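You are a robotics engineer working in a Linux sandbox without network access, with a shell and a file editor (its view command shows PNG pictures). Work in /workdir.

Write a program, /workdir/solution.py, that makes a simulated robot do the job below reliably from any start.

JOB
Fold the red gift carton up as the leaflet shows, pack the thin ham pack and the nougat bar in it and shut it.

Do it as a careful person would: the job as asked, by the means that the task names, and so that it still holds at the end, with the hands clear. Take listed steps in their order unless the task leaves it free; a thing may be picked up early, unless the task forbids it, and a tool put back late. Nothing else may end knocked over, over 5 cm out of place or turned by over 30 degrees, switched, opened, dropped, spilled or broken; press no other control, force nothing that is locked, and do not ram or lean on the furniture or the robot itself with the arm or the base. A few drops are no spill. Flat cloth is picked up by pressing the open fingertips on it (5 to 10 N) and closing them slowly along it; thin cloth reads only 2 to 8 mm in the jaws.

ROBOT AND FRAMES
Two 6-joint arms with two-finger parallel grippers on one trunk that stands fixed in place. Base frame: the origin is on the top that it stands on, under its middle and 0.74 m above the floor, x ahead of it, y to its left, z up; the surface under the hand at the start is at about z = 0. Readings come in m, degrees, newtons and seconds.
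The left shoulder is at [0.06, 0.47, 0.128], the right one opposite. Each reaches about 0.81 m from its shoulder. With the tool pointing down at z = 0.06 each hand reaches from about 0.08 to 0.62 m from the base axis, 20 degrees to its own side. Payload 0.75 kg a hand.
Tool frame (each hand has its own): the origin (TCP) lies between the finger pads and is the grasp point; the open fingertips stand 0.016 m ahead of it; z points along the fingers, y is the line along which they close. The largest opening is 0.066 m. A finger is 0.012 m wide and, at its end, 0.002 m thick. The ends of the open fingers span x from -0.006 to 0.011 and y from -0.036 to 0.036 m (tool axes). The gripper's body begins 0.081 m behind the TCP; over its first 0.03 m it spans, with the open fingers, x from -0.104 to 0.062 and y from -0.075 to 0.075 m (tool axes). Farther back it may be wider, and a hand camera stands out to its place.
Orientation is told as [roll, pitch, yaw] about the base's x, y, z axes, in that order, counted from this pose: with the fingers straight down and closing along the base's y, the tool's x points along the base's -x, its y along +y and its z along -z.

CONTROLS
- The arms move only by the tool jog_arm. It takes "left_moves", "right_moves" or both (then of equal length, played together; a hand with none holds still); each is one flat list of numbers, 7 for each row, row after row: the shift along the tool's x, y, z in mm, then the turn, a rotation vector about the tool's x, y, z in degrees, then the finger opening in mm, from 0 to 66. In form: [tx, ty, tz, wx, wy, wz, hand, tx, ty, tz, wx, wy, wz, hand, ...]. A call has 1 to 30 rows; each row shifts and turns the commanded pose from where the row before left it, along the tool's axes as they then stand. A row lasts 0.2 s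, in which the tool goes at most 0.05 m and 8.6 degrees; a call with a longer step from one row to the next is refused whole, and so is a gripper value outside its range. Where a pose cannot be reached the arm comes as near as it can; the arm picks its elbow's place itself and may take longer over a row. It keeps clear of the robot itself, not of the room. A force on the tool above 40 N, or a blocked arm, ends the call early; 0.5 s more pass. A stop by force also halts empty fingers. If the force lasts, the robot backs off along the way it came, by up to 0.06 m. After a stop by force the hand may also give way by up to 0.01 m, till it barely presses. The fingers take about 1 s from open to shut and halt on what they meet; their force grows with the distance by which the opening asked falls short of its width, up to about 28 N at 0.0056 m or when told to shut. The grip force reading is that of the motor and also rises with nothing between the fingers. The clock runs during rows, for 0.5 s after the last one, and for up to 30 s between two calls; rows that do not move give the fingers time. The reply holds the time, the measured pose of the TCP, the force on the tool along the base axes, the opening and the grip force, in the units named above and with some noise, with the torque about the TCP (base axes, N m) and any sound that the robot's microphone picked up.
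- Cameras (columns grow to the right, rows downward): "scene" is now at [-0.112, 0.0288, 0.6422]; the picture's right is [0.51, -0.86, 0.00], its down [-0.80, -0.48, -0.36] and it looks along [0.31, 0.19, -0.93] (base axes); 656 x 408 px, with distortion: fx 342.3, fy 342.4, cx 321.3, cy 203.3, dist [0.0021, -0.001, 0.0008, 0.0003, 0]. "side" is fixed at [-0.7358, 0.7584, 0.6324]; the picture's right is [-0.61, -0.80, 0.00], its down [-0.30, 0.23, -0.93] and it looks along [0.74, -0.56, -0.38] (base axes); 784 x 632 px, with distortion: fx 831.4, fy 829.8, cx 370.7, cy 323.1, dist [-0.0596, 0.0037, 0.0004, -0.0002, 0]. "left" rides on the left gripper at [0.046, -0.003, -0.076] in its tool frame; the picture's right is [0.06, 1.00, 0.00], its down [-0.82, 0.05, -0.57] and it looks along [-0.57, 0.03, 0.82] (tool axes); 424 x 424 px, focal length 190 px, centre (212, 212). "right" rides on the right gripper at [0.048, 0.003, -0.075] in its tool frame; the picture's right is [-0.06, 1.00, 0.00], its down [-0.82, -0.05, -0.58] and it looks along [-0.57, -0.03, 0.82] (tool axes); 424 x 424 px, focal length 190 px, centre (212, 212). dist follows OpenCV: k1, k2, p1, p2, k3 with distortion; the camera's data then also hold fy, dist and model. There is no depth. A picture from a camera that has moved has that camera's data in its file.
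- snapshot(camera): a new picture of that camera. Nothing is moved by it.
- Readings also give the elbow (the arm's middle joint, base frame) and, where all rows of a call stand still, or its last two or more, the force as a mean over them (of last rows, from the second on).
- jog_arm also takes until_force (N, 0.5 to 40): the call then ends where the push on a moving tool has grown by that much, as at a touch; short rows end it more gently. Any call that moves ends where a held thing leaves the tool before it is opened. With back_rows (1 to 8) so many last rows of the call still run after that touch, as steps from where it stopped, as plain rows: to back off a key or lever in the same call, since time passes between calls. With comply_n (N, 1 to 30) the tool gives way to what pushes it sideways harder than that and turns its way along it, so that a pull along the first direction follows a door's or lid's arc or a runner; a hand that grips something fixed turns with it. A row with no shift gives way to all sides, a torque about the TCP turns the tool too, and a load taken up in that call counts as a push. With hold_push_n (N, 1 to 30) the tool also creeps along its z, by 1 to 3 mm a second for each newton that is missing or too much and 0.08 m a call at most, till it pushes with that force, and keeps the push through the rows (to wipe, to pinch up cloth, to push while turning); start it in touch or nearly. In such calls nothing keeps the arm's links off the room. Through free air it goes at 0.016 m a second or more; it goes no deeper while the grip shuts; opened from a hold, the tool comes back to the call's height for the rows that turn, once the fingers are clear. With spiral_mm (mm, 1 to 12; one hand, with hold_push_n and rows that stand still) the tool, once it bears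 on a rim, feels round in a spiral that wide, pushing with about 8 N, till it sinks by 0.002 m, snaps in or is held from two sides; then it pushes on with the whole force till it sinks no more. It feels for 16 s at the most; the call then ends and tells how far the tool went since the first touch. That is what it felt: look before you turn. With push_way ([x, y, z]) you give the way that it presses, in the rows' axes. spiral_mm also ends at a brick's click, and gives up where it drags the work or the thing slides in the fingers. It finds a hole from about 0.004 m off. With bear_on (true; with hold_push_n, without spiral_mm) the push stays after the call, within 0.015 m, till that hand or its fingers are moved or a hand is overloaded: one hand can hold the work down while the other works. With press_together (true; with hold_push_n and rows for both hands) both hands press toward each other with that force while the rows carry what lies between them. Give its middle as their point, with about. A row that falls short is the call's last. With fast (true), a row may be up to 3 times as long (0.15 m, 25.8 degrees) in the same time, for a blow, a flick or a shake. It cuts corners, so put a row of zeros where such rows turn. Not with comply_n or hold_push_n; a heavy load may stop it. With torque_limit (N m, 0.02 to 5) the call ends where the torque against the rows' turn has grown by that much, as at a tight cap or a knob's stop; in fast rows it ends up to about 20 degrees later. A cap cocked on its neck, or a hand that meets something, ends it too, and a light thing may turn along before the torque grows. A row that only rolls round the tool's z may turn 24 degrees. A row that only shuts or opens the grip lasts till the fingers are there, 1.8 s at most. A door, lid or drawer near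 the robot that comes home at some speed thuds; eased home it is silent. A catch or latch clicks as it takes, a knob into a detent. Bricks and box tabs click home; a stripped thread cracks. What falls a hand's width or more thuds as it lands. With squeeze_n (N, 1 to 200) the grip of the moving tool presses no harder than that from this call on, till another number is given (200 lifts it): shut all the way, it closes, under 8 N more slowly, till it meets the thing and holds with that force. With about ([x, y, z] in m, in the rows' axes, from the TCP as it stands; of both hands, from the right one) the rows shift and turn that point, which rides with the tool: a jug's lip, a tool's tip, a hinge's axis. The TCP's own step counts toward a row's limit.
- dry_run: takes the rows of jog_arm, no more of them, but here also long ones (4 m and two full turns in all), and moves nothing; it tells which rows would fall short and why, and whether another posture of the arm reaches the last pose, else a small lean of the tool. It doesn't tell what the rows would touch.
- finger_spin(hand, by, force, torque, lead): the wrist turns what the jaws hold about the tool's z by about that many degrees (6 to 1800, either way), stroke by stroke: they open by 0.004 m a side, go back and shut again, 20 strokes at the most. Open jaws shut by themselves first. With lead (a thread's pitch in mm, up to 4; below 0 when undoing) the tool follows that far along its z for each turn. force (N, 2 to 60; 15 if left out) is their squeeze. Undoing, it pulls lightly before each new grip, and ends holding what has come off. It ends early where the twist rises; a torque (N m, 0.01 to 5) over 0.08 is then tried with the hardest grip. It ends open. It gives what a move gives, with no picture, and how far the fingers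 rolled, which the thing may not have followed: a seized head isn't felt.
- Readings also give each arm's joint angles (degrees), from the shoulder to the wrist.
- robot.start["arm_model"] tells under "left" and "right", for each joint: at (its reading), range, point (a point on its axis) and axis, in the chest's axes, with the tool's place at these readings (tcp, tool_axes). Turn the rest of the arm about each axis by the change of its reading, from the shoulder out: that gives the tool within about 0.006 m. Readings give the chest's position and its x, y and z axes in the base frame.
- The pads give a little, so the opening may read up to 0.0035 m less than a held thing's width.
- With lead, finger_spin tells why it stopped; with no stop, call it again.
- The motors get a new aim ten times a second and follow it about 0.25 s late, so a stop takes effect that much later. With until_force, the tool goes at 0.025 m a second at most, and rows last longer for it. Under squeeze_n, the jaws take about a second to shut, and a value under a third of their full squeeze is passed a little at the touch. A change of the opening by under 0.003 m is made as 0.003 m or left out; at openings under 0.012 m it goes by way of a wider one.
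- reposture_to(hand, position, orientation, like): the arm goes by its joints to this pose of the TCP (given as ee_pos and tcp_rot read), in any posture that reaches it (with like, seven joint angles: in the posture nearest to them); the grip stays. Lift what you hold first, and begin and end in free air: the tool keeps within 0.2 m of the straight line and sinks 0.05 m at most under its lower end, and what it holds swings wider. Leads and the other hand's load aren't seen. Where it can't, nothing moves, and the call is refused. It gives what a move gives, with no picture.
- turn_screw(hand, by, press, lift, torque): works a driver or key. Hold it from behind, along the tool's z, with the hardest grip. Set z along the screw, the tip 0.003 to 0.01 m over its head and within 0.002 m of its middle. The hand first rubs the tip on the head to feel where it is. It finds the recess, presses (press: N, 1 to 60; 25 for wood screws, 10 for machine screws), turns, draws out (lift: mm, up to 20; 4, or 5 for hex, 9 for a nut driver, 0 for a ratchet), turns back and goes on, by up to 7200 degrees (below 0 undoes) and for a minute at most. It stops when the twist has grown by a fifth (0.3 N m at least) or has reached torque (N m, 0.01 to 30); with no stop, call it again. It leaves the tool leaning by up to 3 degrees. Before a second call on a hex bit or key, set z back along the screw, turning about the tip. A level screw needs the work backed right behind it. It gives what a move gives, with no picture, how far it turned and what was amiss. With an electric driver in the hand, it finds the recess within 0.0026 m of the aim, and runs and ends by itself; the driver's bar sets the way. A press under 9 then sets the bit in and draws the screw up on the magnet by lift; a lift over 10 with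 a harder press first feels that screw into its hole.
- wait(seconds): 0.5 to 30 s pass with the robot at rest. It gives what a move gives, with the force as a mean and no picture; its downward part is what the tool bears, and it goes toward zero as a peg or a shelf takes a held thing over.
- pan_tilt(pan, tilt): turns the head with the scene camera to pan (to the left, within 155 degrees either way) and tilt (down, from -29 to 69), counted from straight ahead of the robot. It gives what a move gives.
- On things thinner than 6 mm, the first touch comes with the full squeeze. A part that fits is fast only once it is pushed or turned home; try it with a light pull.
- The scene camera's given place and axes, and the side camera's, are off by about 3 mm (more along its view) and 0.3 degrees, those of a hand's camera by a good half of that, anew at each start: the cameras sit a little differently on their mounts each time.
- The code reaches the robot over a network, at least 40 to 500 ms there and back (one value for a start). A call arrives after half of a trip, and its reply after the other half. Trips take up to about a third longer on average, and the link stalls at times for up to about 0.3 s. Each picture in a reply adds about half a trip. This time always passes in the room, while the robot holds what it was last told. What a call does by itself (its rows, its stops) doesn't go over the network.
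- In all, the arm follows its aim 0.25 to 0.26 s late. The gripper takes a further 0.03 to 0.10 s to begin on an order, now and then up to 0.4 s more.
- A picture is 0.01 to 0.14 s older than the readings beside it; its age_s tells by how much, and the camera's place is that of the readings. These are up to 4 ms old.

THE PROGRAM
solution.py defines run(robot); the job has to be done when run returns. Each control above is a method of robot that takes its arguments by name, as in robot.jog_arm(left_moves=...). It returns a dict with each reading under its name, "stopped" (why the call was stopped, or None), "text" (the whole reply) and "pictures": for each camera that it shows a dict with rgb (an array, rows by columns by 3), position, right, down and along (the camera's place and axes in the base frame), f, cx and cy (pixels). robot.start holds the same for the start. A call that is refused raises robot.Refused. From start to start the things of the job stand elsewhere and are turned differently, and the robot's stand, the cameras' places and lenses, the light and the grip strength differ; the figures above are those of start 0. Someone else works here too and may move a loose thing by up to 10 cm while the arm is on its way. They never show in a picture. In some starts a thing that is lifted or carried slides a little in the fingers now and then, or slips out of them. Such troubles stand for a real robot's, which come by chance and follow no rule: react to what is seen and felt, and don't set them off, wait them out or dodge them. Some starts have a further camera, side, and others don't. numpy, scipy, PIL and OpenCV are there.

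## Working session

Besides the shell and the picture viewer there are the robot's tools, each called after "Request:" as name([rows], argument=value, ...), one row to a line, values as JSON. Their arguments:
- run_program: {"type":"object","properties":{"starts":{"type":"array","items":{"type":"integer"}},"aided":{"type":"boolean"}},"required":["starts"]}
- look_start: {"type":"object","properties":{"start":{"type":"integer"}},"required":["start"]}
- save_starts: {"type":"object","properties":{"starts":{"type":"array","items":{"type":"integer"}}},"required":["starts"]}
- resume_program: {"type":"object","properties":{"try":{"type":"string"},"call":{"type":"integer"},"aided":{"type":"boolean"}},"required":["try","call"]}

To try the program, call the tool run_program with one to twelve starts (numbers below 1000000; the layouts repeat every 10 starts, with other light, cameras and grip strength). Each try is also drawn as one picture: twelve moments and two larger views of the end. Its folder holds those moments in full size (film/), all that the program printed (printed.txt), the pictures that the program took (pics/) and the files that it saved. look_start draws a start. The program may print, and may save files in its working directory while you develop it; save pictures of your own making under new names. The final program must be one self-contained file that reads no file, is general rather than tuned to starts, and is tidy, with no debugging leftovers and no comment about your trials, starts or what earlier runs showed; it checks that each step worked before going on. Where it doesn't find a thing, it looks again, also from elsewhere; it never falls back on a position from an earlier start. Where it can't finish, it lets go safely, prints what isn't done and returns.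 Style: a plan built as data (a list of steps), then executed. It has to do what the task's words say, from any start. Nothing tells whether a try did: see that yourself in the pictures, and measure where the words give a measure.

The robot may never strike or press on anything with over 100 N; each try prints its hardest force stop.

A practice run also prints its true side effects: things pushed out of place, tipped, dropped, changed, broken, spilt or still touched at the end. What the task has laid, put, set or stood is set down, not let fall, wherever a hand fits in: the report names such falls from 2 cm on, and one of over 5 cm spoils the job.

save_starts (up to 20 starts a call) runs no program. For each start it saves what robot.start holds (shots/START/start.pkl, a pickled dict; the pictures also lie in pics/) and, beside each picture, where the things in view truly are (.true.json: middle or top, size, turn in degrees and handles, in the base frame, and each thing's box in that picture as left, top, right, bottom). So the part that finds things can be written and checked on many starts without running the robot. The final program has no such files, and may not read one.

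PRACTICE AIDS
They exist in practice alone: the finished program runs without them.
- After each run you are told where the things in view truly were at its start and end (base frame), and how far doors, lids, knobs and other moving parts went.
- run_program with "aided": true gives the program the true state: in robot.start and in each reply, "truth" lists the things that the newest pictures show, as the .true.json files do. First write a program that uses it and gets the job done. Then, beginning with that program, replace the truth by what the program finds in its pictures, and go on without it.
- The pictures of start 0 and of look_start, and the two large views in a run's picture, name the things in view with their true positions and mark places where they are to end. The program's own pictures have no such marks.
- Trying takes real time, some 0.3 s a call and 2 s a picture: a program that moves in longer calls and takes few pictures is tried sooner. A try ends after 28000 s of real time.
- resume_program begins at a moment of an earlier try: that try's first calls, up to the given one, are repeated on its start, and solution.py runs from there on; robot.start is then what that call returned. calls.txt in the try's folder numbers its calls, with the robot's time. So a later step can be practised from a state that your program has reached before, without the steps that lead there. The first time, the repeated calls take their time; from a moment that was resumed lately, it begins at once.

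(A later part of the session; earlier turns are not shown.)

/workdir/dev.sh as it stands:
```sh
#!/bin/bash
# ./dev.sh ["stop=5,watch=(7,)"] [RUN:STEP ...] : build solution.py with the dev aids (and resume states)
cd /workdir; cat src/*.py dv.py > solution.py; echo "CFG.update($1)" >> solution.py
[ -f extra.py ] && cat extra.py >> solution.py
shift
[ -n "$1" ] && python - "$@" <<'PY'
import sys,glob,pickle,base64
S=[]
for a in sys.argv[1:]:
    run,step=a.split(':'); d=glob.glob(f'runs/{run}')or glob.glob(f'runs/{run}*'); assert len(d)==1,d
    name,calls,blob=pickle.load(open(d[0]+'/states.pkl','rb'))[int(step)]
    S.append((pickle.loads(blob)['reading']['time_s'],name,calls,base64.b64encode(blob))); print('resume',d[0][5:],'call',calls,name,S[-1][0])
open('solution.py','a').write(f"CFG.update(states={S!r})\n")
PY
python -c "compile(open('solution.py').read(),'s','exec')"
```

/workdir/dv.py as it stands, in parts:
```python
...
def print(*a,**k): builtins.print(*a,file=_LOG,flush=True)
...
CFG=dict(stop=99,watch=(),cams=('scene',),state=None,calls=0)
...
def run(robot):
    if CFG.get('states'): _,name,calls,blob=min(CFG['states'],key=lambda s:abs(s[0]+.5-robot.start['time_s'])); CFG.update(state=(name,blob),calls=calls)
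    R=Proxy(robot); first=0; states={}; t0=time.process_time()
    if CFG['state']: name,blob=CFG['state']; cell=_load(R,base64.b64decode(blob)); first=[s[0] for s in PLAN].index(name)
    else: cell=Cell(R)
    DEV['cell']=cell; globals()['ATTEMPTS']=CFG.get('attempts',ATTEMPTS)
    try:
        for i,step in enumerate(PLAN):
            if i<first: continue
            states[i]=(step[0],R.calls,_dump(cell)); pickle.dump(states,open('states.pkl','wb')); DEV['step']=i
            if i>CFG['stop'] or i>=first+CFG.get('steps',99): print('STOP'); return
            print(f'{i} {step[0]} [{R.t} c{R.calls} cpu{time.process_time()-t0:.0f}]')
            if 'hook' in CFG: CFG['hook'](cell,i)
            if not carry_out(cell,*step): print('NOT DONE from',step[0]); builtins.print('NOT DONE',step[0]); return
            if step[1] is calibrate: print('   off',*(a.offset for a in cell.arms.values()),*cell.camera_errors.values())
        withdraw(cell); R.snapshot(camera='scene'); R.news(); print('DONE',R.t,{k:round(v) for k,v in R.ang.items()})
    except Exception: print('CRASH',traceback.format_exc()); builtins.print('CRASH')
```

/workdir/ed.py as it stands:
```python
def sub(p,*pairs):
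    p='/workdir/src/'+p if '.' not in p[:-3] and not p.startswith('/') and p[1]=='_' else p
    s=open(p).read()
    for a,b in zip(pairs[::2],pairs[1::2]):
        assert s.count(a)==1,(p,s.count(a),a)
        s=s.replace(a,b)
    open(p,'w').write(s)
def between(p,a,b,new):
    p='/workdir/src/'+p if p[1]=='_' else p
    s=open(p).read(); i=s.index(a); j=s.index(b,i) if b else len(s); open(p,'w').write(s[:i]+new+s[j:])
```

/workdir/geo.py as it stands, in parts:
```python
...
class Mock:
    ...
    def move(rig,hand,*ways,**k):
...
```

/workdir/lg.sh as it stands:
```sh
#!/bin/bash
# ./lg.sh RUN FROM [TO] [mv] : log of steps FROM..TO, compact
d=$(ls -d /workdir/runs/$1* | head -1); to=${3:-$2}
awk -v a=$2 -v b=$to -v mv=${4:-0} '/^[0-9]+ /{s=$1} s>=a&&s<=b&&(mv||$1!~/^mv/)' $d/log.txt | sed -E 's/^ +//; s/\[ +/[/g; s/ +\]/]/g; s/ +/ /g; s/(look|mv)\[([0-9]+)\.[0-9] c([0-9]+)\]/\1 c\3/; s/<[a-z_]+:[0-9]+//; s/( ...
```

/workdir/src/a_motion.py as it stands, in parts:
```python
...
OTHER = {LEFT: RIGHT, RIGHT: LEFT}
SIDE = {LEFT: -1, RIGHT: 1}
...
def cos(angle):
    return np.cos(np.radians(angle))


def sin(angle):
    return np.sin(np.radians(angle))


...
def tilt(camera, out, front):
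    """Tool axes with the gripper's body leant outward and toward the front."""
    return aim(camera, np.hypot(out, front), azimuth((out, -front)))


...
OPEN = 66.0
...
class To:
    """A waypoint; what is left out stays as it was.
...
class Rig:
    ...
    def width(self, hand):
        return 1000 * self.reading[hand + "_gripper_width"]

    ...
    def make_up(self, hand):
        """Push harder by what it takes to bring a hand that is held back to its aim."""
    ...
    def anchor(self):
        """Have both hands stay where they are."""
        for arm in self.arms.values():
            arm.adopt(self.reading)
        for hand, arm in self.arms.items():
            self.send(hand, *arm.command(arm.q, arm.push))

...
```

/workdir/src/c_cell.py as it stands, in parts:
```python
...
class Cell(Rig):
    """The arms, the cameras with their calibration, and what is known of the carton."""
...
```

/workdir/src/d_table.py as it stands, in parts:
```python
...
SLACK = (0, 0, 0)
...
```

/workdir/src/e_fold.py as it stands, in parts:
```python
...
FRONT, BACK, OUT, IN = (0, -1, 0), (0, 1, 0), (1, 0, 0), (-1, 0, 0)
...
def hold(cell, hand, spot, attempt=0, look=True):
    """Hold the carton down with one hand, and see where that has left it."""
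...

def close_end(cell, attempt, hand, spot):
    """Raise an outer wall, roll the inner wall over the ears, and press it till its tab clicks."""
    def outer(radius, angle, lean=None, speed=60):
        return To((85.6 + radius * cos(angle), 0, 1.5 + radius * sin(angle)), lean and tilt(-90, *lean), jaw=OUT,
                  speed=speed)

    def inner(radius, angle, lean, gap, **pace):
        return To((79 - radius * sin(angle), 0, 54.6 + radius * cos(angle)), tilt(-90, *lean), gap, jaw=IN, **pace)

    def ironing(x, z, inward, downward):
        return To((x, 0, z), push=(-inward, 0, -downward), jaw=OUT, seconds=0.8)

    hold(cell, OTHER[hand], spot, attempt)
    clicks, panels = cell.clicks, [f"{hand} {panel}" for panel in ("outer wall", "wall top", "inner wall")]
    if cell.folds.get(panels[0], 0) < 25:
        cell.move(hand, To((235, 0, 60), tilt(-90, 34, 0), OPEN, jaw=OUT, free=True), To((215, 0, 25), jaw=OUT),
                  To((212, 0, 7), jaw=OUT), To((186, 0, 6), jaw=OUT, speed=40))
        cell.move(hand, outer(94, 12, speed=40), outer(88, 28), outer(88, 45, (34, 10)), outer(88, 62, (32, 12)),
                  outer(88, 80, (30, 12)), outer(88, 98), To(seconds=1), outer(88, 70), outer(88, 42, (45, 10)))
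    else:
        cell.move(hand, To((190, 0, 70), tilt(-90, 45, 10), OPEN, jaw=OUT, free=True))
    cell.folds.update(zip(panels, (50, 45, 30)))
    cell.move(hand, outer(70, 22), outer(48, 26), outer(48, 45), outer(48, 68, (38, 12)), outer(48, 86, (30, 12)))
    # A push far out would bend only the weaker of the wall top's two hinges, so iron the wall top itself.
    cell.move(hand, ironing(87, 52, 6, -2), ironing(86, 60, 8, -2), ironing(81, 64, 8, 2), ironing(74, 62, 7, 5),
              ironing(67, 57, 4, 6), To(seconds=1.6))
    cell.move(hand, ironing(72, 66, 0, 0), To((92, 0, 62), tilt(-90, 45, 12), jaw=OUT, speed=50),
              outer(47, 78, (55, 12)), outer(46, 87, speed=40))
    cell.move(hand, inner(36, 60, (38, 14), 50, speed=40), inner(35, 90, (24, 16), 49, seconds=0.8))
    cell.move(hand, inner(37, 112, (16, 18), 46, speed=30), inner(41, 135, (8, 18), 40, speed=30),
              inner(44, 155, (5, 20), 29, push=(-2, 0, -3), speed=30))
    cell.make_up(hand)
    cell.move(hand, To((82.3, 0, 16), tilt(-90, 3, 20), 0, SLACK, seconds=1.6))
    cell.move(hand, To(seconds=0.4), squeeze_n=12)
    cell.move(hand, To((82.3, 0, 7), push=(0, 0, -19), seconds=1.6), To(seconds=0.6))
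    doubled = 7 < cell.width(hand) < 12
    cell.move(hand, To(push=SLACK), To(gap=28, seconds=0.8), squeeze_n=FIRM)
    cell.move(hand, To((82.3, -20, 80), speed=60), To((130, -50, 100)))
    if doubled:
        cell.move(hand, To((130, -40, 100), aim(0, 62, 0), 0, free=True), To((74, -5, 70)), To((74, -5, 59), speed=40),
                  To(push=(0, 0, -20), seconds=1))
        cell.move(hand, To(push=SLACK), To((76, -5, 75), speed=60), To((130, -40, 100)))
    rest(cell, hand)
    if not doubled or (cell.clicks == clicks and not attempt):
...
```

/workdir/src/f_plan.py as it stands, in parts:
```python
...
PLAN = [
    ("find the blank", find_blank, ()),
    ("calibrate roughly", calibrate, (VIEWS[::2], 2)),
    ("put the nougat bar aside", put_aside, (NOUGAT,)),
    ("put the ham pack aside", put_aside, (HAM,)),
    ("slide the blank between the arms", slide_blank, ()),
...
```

```bash
cd /workdir
python - <<'EOF'
from ed import *
between('e_fold.py','''def close_end(''','''    cell.make_up(hand)''','''def close_end(cell, attempt, hand, spot):
    """Raise an outer wall, roll the inner wall over the ears, and press it till its tab clicks.

    The wall top lies between two hinges. A push far from them bends only the weaker one,
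    and the tab then misses its slot.
    """
    def outer(radius, angle, lean=None, gap=None, speed=60, **way):
        return To((85.6 + radius * cos(angle), 0, 1.5 + radius * sin(angle)), lean and tilt(-90, *lean), gap,
                  jaw=OUT, speed=speed, **way)

    def inner(radius, angle, jaw, lean=None, gap=None, **way):
        return To((79 - radius * sin(angle), 0, 54.6 + radius * cos(angle)), lean and tilt(-90, *lean), gap,
                  jaw=jaw, **way)

    hold(cell, OTHER[hand], spot, attempt)
    clicks, panels = cell.clicks, [f"{hand} {panel}" for panel in ("outer wall", "wall top", "inner wall")]
    if cell.folds.get(panels[2]):       # rolled before and sprung half open, so crease the wall top anew
        cell.move(hand, To((190, 0, 70), tilt(-90, 55, 8), OPEN, jaw=OUT, free=True), To((160, 0, 22), jaw=OUT),
                  outer(48, 24), outer(46, 45, speed=40), outer(46, 68, speed=40), outer(46, 87, (60, 8), 50, speed=40))
        cell.move(hand, outer(44, 89, gap=23, seconds=1.2), outer(36, 89, push=(-2, 0, -20), seconds=1), To(seconds=3))
        cell.move(hand, outer(44, 88, push=SLACK), outer(44, 87, (45, 12), 50, seconds=1.2),
                  outer(40, 86, (30, 16), speed=40))
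    else:
        cell.move(hand, To((235, 0, 60), tilt(-90, 34, 0), 52, jaw=OUT, free=True), To((215, 0, 25), jaw=OUT),
                  To((212, 0, 7), jaw=OUT), To((186, 0, 6), jaw=OUT, speed=40))
        cell.move(hand, outer(94, 12, speed=40), outer(87, 28), outer(81, 45, (34, 10)), outer(77, 62, (32, 12)),
                  outer(76, 80, (30, 12)), inner(22, 12, OUT, push=(-1, 0, -1), speed=60))
        cell.move(hand, inner(21, 40, OUT, push=(-2, 0, -3), speed=40), inner(24, 68, OUT, gap=44, speed=40),
                  inner(34, 85, OUT, (25, 14), 26, push=SLACK, speed=30), inner(34, 85, OUT, gap=0, seconds=0.8))
        cell.move(hand, inner(35, 62, None, (3, 16), speed=60), inner(35, 62, IN, gap=62, seconds=1.8),
                  inner(35, 70, IN, (24, 16), speed=60))
    cell.folds.update(zip(panels, (50, 55, 36)))
    cell.move(hand, inner(35, 90, IN, (24, 16), 49, seconds=0.8))
    cell.move(hand, inner(37, 112, IN, (16, 18), 46, speed=30), inner(41, 135, IN, (8, 18), 40, speed=30),
              inner(44, 155, IN, (5, 20), 29, push=(-2, 0, -3), speed=30))
''')
sub('/workdir/dv.py','''    else: cell=Cell(R)
''','''    else: cell=Cell(R)
    if CFG['state'] and robot.start['time_s']-cell.reading['time_s']>5:
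        cell.reading=robot.start; cell.holds=dict.fromkeys(SIDE); cell.folds.update(CFG.get('folds',{}).get(first,{}))
        for h in SIDE: cell.arms[h].gap=min(OPEN,cell.width(h))
        cell.anchor(); n_,a_,g_=PLAN[first]; PLAN[first]=(n_,lambda c,k,*g:a_(c,k+1,*g),g_); print('as a retry')
''',
'''min(CFG['states'],key=lambda s:abs(s[0]+.5-robot.start['time_s']))''','''min(CFG['states'],key=lambda s:abs(s[0]+.5-robot.start['time_s'])+1000*(s[0]>robot.start['time_s']+1))''')
EOF
python geo.py from=12 to=17 | grep "close"| head -40; sed -n 275,284p runs/060_start44/calls.txt | cut -c1-100;  ./dev.sh "steps=1,watch=(12,),cams=('scene',),split=1,attempts=1,folds={12:{'right outer wall':50,'right wall top':55,'right inner wall':36}}" 060_start44:12 060_start45:12
```

```text
12 close the right end
  5 close_end:223 r n=26 free r.fingerB/Ri:2@26
  14 close_end:238 r n=11 r.rail/Ri:2@9
  15 close_end:240 r n=7 r.rail/Ri:2@5
  17 close_end:243 r n=51 free r.fingerA/Ri:-1@45 r.fingerB/Ri:-1@47
17 close the left end
  44 close_end:223 l n=17 free l.fingerA/Li:1@17
  49 close_end:233 l n=8 l.dummy/tuck:-1@7
  50 make_up:333<close_end:235 l n=3 l.dummy/tuck:-1@1
  51 close_end:236 l n=8 l.dummy/tuck:-1@1
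  52 close_end:237 l n=2 l.dummy/tuck:-1@1
  53 close_end:238 l n=11 l.rail/Li:2@9 l.dummy/tuck:-1@3
  54 close_end:240 l n=7 l.rail/Li:2@1 l.dummy/tuck:-1@1
  55 close_end:241 l n=10 l.dummy/tuck:-1@1
  56 close_end:243 l n=54 free l.fingerA/Li:-1@47 l.fingerB/Li:-1@49
275 787.5 s jog_arm
276 789.0 s jog_arm
277 790.7 s jog_arm
278 793.9 s jog_arm
279 796.6 s jog_arm
280 800.7 s jog_arm
281 804.8 s jog_arm
282 804.9 s snapshot
283 807.3 s jog_arm
284 809.1 s jog_arm
resume 060_start44 call 253 close the right end 727.4
resume 060_start45 call 241 close the right end 622.3
```

Request:
resume_program(try="060_start44", call=253, aided=true)

```text
start 44: the program ran to its end; ended at 795 s after 57 calls; force stops 1, the hardest at 41 N; side effects: none; picture: runs/066_start44/film.png
truly, at the start (base frame, m): red gift carton middle [0.231, 0.181, 0.002], turned 82.0 degrees; thin ham pack middle [0.265, 0.525, 0.009], turned -87.0 degrees; red gift carton inside top [0.227, 0.181, 0.003], turned 82.0 degrees; nougat bar middle [0.285, -0.136, 0.008], turned -24.0 degrees; sealing ring middle [0.31, -0.49, 0.005], turned -90.0 degrees; barrel lid middle [0.31, -0.405, 0.014], turned -90.0 degrees; nozzle holder middle [0.312, -0.572, 0.016], turned -80.0 degrees; round nozzle middle [0.215, -0.437, 0.029], turned -90.0 degrees; star nozzle middle [0.215, -0.502, 0.029], turned -90.0 degrees; nozzle block middle [0.215, -0.532, 0.027], turned -90.0 degrees; flat nozzle middle [0.215, -0.567, 0.029], turned -90.0 degrees; red gift carton right inner wall middle [0.254, 0.351, 0.002], turned to -0.0 degrees (shut 90.0, open 0.0); red gift carton right wall top middle [0.25, 0.322, 0.002], turned to -0.0 degrees (shut 90.0, open 0.0); red gift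 carton right front ear middle [0.312, 0.272, 0.002], turned to -0.0 degrees (shut 90.0, open 0.0); red gift carton right outer wall middle [0.246, 0.292, 0.002], turned to -0.0 degrees (shut 90.0, open 0.0); red gift carton right back ear middle [0.177, 0.29, 0.002], turned to 0.0 degrees (shut 90.0, open 0.0)
truly, at the end (base frame, m): red gift carton middle [0.3, -0.006, 0.002], turned -88.0 degrees; thin ham pack middle [0.265, 0.525, 0.009], turned -87.0 degrees; red gift carton inside top [0.304, -0.006, 0.003], turned -88.0 degrees; nougat bar middle [0.083, -0.254, 0.008], turned 90.0 degrees; barrel lid middle [0.31, -0.405, 0.014], turned -90.0 degrees; round nozzle middle [0.215, -0.437, 0.029], turned -90.0 degrees; sealing ring middle [0.31, -0.49, 0.005], turned -90.0 degrees; star nozzle middle [0.215, -0.502, 0.029], turned -90.0 degrees; red gift carton right inner wall middle [0.305, -0.122, 0.07], turned to 63.3 degrees (shut 90.0, open 0.0); red gift carton left inner wall middle [0.293, 0.165, 0.003], turned to 0.0 degrees (shut 90.0, open 0.0); red gift carton right wall top middle [0.305, -0.13, 0.044], turned to 1.4 degrees (shut 90.0, open 0.0); red gift carton right lid wing middle [0.362, -0.097, 0.095], turned to -0.1 degrees (shut 90.0, open 0.0); red gift carton left lid wing middle [0.354, 0.089, 0.095], turned to -0.1 degrees (shut 90.0, open 0.0); nozzle block middle [0.215, -0.532, 0.027], turned -90.0 degrees; red gift carton left wall top middle [0.294, 0.136, 0.002], turned to 0.9 degrees (shut 90.0, open 0.0); nozzle holder middle [0.312, -0.572, 0.016], turned -80.0 degrees
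truly, parts that move: red gift carton right inner wall turns from 90 (shut) to 0 (open) degrees: -0 at the start, -0 to 110.1 on the way, 63.3 at the end; red gift carton right wall top turns from 90 (shut) to 0 (open) degrees: -0 at the start, -0 to 14 on the way, 1.4 at the end; red gift carton right front ear turns from 90 (shut) to 0 (open) degrees: -0 at the start, -0 to 162.1 on the way, 96.3 at the end; red gift carton right outer wall turns from 90 (shut) to 0 (open) degrees: -0 at the start, -0 to 90.6 on the way, 47.9 at the end; red gift carton right back ear turns from 90 (shut) to 0 (open) degrees: 0 at the start, 0 to 126.1 on the way, 80.7 at the end; red gift carton back wall turns from 90 (shut) to 0 (open) degrees: 79.5 at the start, 77 to 79.5 on the way, 77 at the end; red gift carton front wall turns from 90 (shut) to 0 (open) degrees: 82.5 at the start, 82.4 to 84.1 on the way, 84.1 at the end; red gift carton lid turns from 90 (shut) to 0 (open) degrees: 9.2 at the start, 9.1 to 9.2 on the way, 9.1 at the end
NOT DONE close the right end
```

Request:
resume_program(try="060_start44", call=280, aided=true)

```text
start 44: the program ran to its end; ended at 898 s after 82 calls; force stops 0; side effects: none; picture: runs/067_start44/film.png
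truly, at the start (base frame, m): red gift carton middle [0.231, 0.181, 0.002], turned 82.0 degrees; thin ham pack middle [0.265, 0.525, 0.009], turned -87.0 degrees; red gift carton inside top [0.227, 0.181, 0.003], turned 82.0 degrees; nougat bar middle [0.285, -0.136, 0.008], turned -24.0 degrees; sealing ring middle [0.31, -0.49, 0.005], turned -90.0 degrees; barrel lid middle [0.31, -0.405, 0.014], turned -90.0 degrees; nozzle holder middle [0.312, -0.572, 0.016], turned -80.0 degrees; round nozzle middle [0.215, -0.437, 0.029], turned -90.0 degrees; star nozzle middle [0.215, -0.502, 0.029], turned -90.0 degrees; nozzle block middle [0.215, -0.532, 0.027], turned -90.0 degrees; flat nozzle middle [0.215, -0.567, 0.029], turned -90.0 degrees; red gift carton right inner wall middle [0.254, 0.351, 0.002], turned to -0.0 degrees (shut 90.0, open 0.0); red gift carton right wall top middle [0.25, 0.322, 0.002], turned to -0.0 degrees (shut 90.0, open 0.0); red gift carton right front ear middle [0.312, 0.272, 0.002], turned to -0.0 degrees (shut 90.0, open 0.0); red gift carton right outer wall middle [0.246, 0.292, 0.002], turned to -0.0 degrees (shut 90.0, open 0.0); red gift carton right back ear middle [0.177, 0.29, 0.002], turned to 0.0 degrees (shut 90.0, open 0.0)
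truly, at the end (base frame, m): red gift carton middle [0.301, -0.009, 0.002], turned -87.0 degrees; thin ham pack middle [0.265, 0.525, 0.009], turned -87.0 degrees; red gift carton inside top [0.305, -0.009, 0.003], turned -87.0 degrees; nougat bar middle [0.083, -0.254, 0.008], turned 90.0 degrees; barrel lid middle [0.31, -0.405, 0.014], turned -90.0 degrees; round nozzle middle [0.215, -0.437, 0.029], turned -90.0 degrees; sealing ring middle [0.31, -0.49, 0.005], turned -90.0 degrees; star nozzle middle [0.215, -0.502, 0.029], turned -90.0 degrees; red gift carton left inner wall middle [0.292, 0.162, 0.003], turned to -0.0 degrees (shut 90.0, open 0.0); red gift carton right wall top middle [0.307, -0.128, 0.047], turned to 38.7 degrees (shut 90.0, open 0.0); red gift carton right lid wing middle [0.368, -0.099, 0.094], turned to -0.0 degrees (shut 90.0, open 0.0); red gift carton left lid wing middle [0.358, 0.087, 0.094], turned to -0.0 degrees (shut 90.0, open 0.0); red gift carton right inner wall middle [0.306, -0.104, 0.058], turned to 71.5 degrees (shut 90.0, open 0.0); nozzle block middle [0.215, -0.532, 0.027], turned -90.0 degrees; red gift carton left wall top middle [0.293, 0.133, 0.002], turned to 0.8 degrees (shut 90.0, open 0.0); red gift carton right outer wall middle [0.306, -0.112, 0.022], turned to 51.4 degrees (shut 90.0, open 0.0)
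truly, parts that move: red gift carton right inner wall turns from 90 (shut) to 0 (open) degrees: -0 at the start, -0 to 127.4 on the way, 71.5 at the end; red gift carton right wall top turns from 90 (shut) to 0 (open) degrees: -0 at the start, -0 to 70 on the way, 38.7 at the end; red gift carton right front ear turns from 90 (shut) to 0 (open) degrees: -0 at the start, -0 to 115 on the way, 90.8 at the end; red gift carton right outer wall turns from 90 (shut) to 0 (open) degrees: -0 at the start, -0 to 90.7 on the way, 51.4 at the end; red gift carton right back ear turns from 90 (shut) to 0 (open) degrees: 0 at the start, 0 to 100.4 on the way, 91.1 at the end; red gift carton back wall turns from 90 (shut) to 0 (open) degrees: 79.5 at the start, 74.9 to 79.5 on the way, 74.9 at the end; red gift carton front wall turns from 90 (shut) to 0 (open) degrees: 82.5 at the start, 82 to 84.3 on the way, 84.2 at the end; red gift carton lid turns from 90 (shut) to 0 (open) degrees: 9.2 at the start, 8 to 9.2 on the way, 8 at the end
NOT DONE close the right end
```

```bash
cd /workdir; for r in 066 067; do W=130 ./lg.sh $r 12 12 1 | sed 's/|H.*F[0-9]*//' | grep -v "hold\|release\|rest\|withdraw\|park" | tail -n +6; done
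```

```text
c272 close_end:1314 r to[156 -0 36] e[-0.8 0.8 -2.2] F[1 0 -2] w52.7 Ro=4 Rt=3 Ri=28 
c274 close_end:1314 r to[141 -0 57] e[0.6 1 -2.5] F[1 -0 -3] w52.7 Ro=12 Rt=7 Ri=37 
c276 close_end:1314 r to[121 -1 73] e[0.2 2 -2.3] F[0 3 1] w52.9 Ro=22 Rt=13 Ri=53 
c278 close_end:1314 r to[100 -1 83] e[0.5 1.7 -3] F[4 -3 1] w52.7 Ro=37 Ri=64 
c280 close_end:1314 r to[76 -1 89] e[-0.9 1.8 -1.6] F[4 -3 1] w52.7 Ro=57 
c282 close_end:1314 r to[52 -1 89] e[-0.6 1.4 -1.1] F[3 -2 2] w52.5 Ro=77 
c284 close_end:1316 r to[43 -1 84] e[-1.2 1.6 -2.7] F[4 -2 1] w52.5 Ro=83 Rt=12 Ri=76 
c286 close_end:1316 r to[38 -1 75] e[-2.2 1.3 -2.9] F[3 -2 2] w43.7 Ro=91 Ri=84 
c288 close_end:1316 r to[33 -1 63] e[-1.8 0.5 -0.3] F[4 -3 1] w26.2 Ri=89 
c290 close_end:1316 r to[45 -0 58] e[-3.1 -0.1 1.4] F[-3 2 1] w0.0 Ro=87 Rt=9 
c292 close_end:1318 r to[48 0 71] e[-1.8 0.4 -0.3] F[5 -2 -0] w0.0 Ro=81 Ri=82 
c294 close_end:1318 r to[79 0 69] e[-2.2 1.9 0.8] F[-3 2 2] w62.4 Ro=50 Rt=6 Ri=76 
c296 close_end:1318 r to[74 2 54] e[-5.7 -1 14.6] F[4 -5 14] w62.2 Rfe=112 Rbe=112 Ro=55 Rt=10 Ri=110 
c298 close_end:1321 r to[66 1 45] e[-9.6 4.8 23] F[11 -7 21] w47.9 Rfe=160 Rbe=126 Ro=68 Ri=108 
c300 close_end:1322 r to[67 1 35] e[-11.4 6.2 29.9] F[12 -7 26] w44.5 Rbe=122 
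c302 close_end:1322 r to[70 0 23] e[-15.1 7.4 38.3] F[12 -9 33] w41.8 B=77 Rfe=162 Rbe=118 Ro=69 
!! 776.7 jog_arm close_end:1322 stopped in row 2 (right hand): the force on the tool passed its limit at 41 N (the readings are fr
Attempt 1 to close the right end failed: a move ended early (stopped in row 2 (right hand): the force on the tool passed its limit
NOT DONE from close the right end
c273 close_end:1306<<lambda>:1667 r to[84 -2 71] e[2 -0.1 -2.6] F[1 0 -2] w65.9 Ro=66 
c275 close_end:1306<<lambda>:1667 r to[75 -2 69] e[2.2 0.1 -1.2] F[0 1 2] w49.8 Ro=87 
c277 close_end:1308<<lambda>:1667 r to[81 -1 55] e[1.4 1.6 -1.8] F[-0 1 2] w22.9 Ro=90 
c279 close_end:1308<<lambda>:1667 r to[80 -1 47] e[3 0.1 -5.2] F[-1 2 18] w26.7 Rfe=89 Rbe=88 Ro=86 Rt=66 Ri=74 
c281 close_end:1308<<lambda>:1667 r to[80 -1 47] e[2.9 -0.1 -5.8] F[-2 2 17] w27.1 Rt=70 Ri=68 
c283 close_end:1309<<lambda>:1667 r to[81 -1 55] e[4 -0.1 -4.9] F[1 1 -3] w21.8 Rt=39 Ri=72 
c285 close_end:1309<<lambda>:1667 r to[70 -2 63] e[2.5 0.3 -4.6] F[1 -1 -3] w50.6 
c287 close_end:1309<<lambda>:1667 r to[67 -2 54] e[2.1 0.6 -1.9] F[4 -3 0] w50.6 
c289 close_end:1321<<lambda>:1667 r to[66 1 45] e[3.2 0.6 -1.6] F[4 -2 0] w50.6 Ro=82 
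c291 close_end:1322<<lambda>:1667 r to[67 1 35] e[1.8 1.2 -0.9] F[3 -2 1] w45.1 Ro=84 Rt=43 Ri=82 
c293 close_end:1322<<lambda>:1667 r to[70 0 23] e[0.4 1.2 0] F[3 -1 0] w39.3 Rt=48 Ri=93 
c295 close_end:1322<<lambda>:1667 r to[75 0 13] e[0.1 -0.5 -1.7] F[-1 2 2] w27.1 Ro=88 Rt=53 Ri=106 
c297 make_up:333 r to[75 0 13] e[0.3 -2.7 -5.6] F[-1 1 1] w30.0 
c299 close_end:1325<<lambda>:1667 r to[82 0 16] e[0.6 -2.9 -6.2] F[-4 1 -6] w8.6 Lo=2 Rbe=90 Ro=90 Rt=59 Ri=120 
c301 close_end:1326<<lambda>:1667 r to[82 0 16] e[0.4 -3 -5.4] F[-2 2 -5] w9.0 
c303 close_end:1327<<lambda>:1667 r to[82 0 7] e[1.1 -2.8 -3] F[0 -1 23] w9.0 Rt=61 Ri=118 
c305 close_end:1327<<lambda>:1667 r to[82 -0 7] e[1.1 -2.8 -3] F[2 -1 23] w9.0 
c307 close_end:1329<<lambda>:1667 r to[82 -0 7] e[0.8 -2.9 -3.2] F[2 -2 4] w8.8 moved[2 -0.1 0] 
c309 close_end:1329<<lambda>:1667 r to[82 -0 7] e[-0 -2.3 -2.2] F[-2 0 -1] w28.1 Rt=58 Ri=111 
c311 close_end:1330<<lambda>:1667 r to[82 -20 80] e[0.7 -1.5 -0.8] F[-1 -0 -3] w27.9 Rbe=87 Ro=52 Rt=39 Ri=72 
c313 close_end:1330<<lambda>:1667 r to[130 -50 100] e[-0.6 1.1 -0] F[-4 1 0] w27.9 
c316 close_end:1332<<lambda>:1667 r to[130 -40 100] e[0.6 -0.7 -0.9] F[-2 3 -0] w0.0 
c318 close_end:1332<<lambda>:1667 r to[74 -5 70] e[1.5 0.1 -0.7] F[2 -2 1] w0.0 
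c320 close_end:1332<<lambda>:1667 r to[74 -5 59] e[-0.4 1.6 3.1] F[0 1 4] w0.0 Rt=42 Ri=79 
c322 close_end:1332<<lambda>:1667 r to[74 -5 59] e[0.1 -0.1 1.4] F[0 1 23] w0.0 Rfe=112 Rbe=92 Ro=59 
c324 close_end:1334<<lambda>:1667 r to[74 -5 59] e[-0.7 -1.1 1.7] F[-0 -1 6] w0.0 Rfe=115 
c326 close_end:1334<<lambda>:1667 r to[76 -5 75] e[0.9 -1.1 -1.4] F[-1 -1 -2] w0.0 Rfe=91 Ro=52 Rt=39 Ri=72 
c328 close_end:1334<<lambda>:1667 r to[130 -40 100] e[-1.5 0.4 -0.9] F[-2 3 -1] w0.0 
look c330 check_fold:1162 err[-3.6 3.6 0.9] n219/0.83 ~B:75 ~lid:7 ~Ro:48 
Attempt 1 to close the right end failed: the right outer wall stands at 48 degrees.
NOT DONE from close the right end
```

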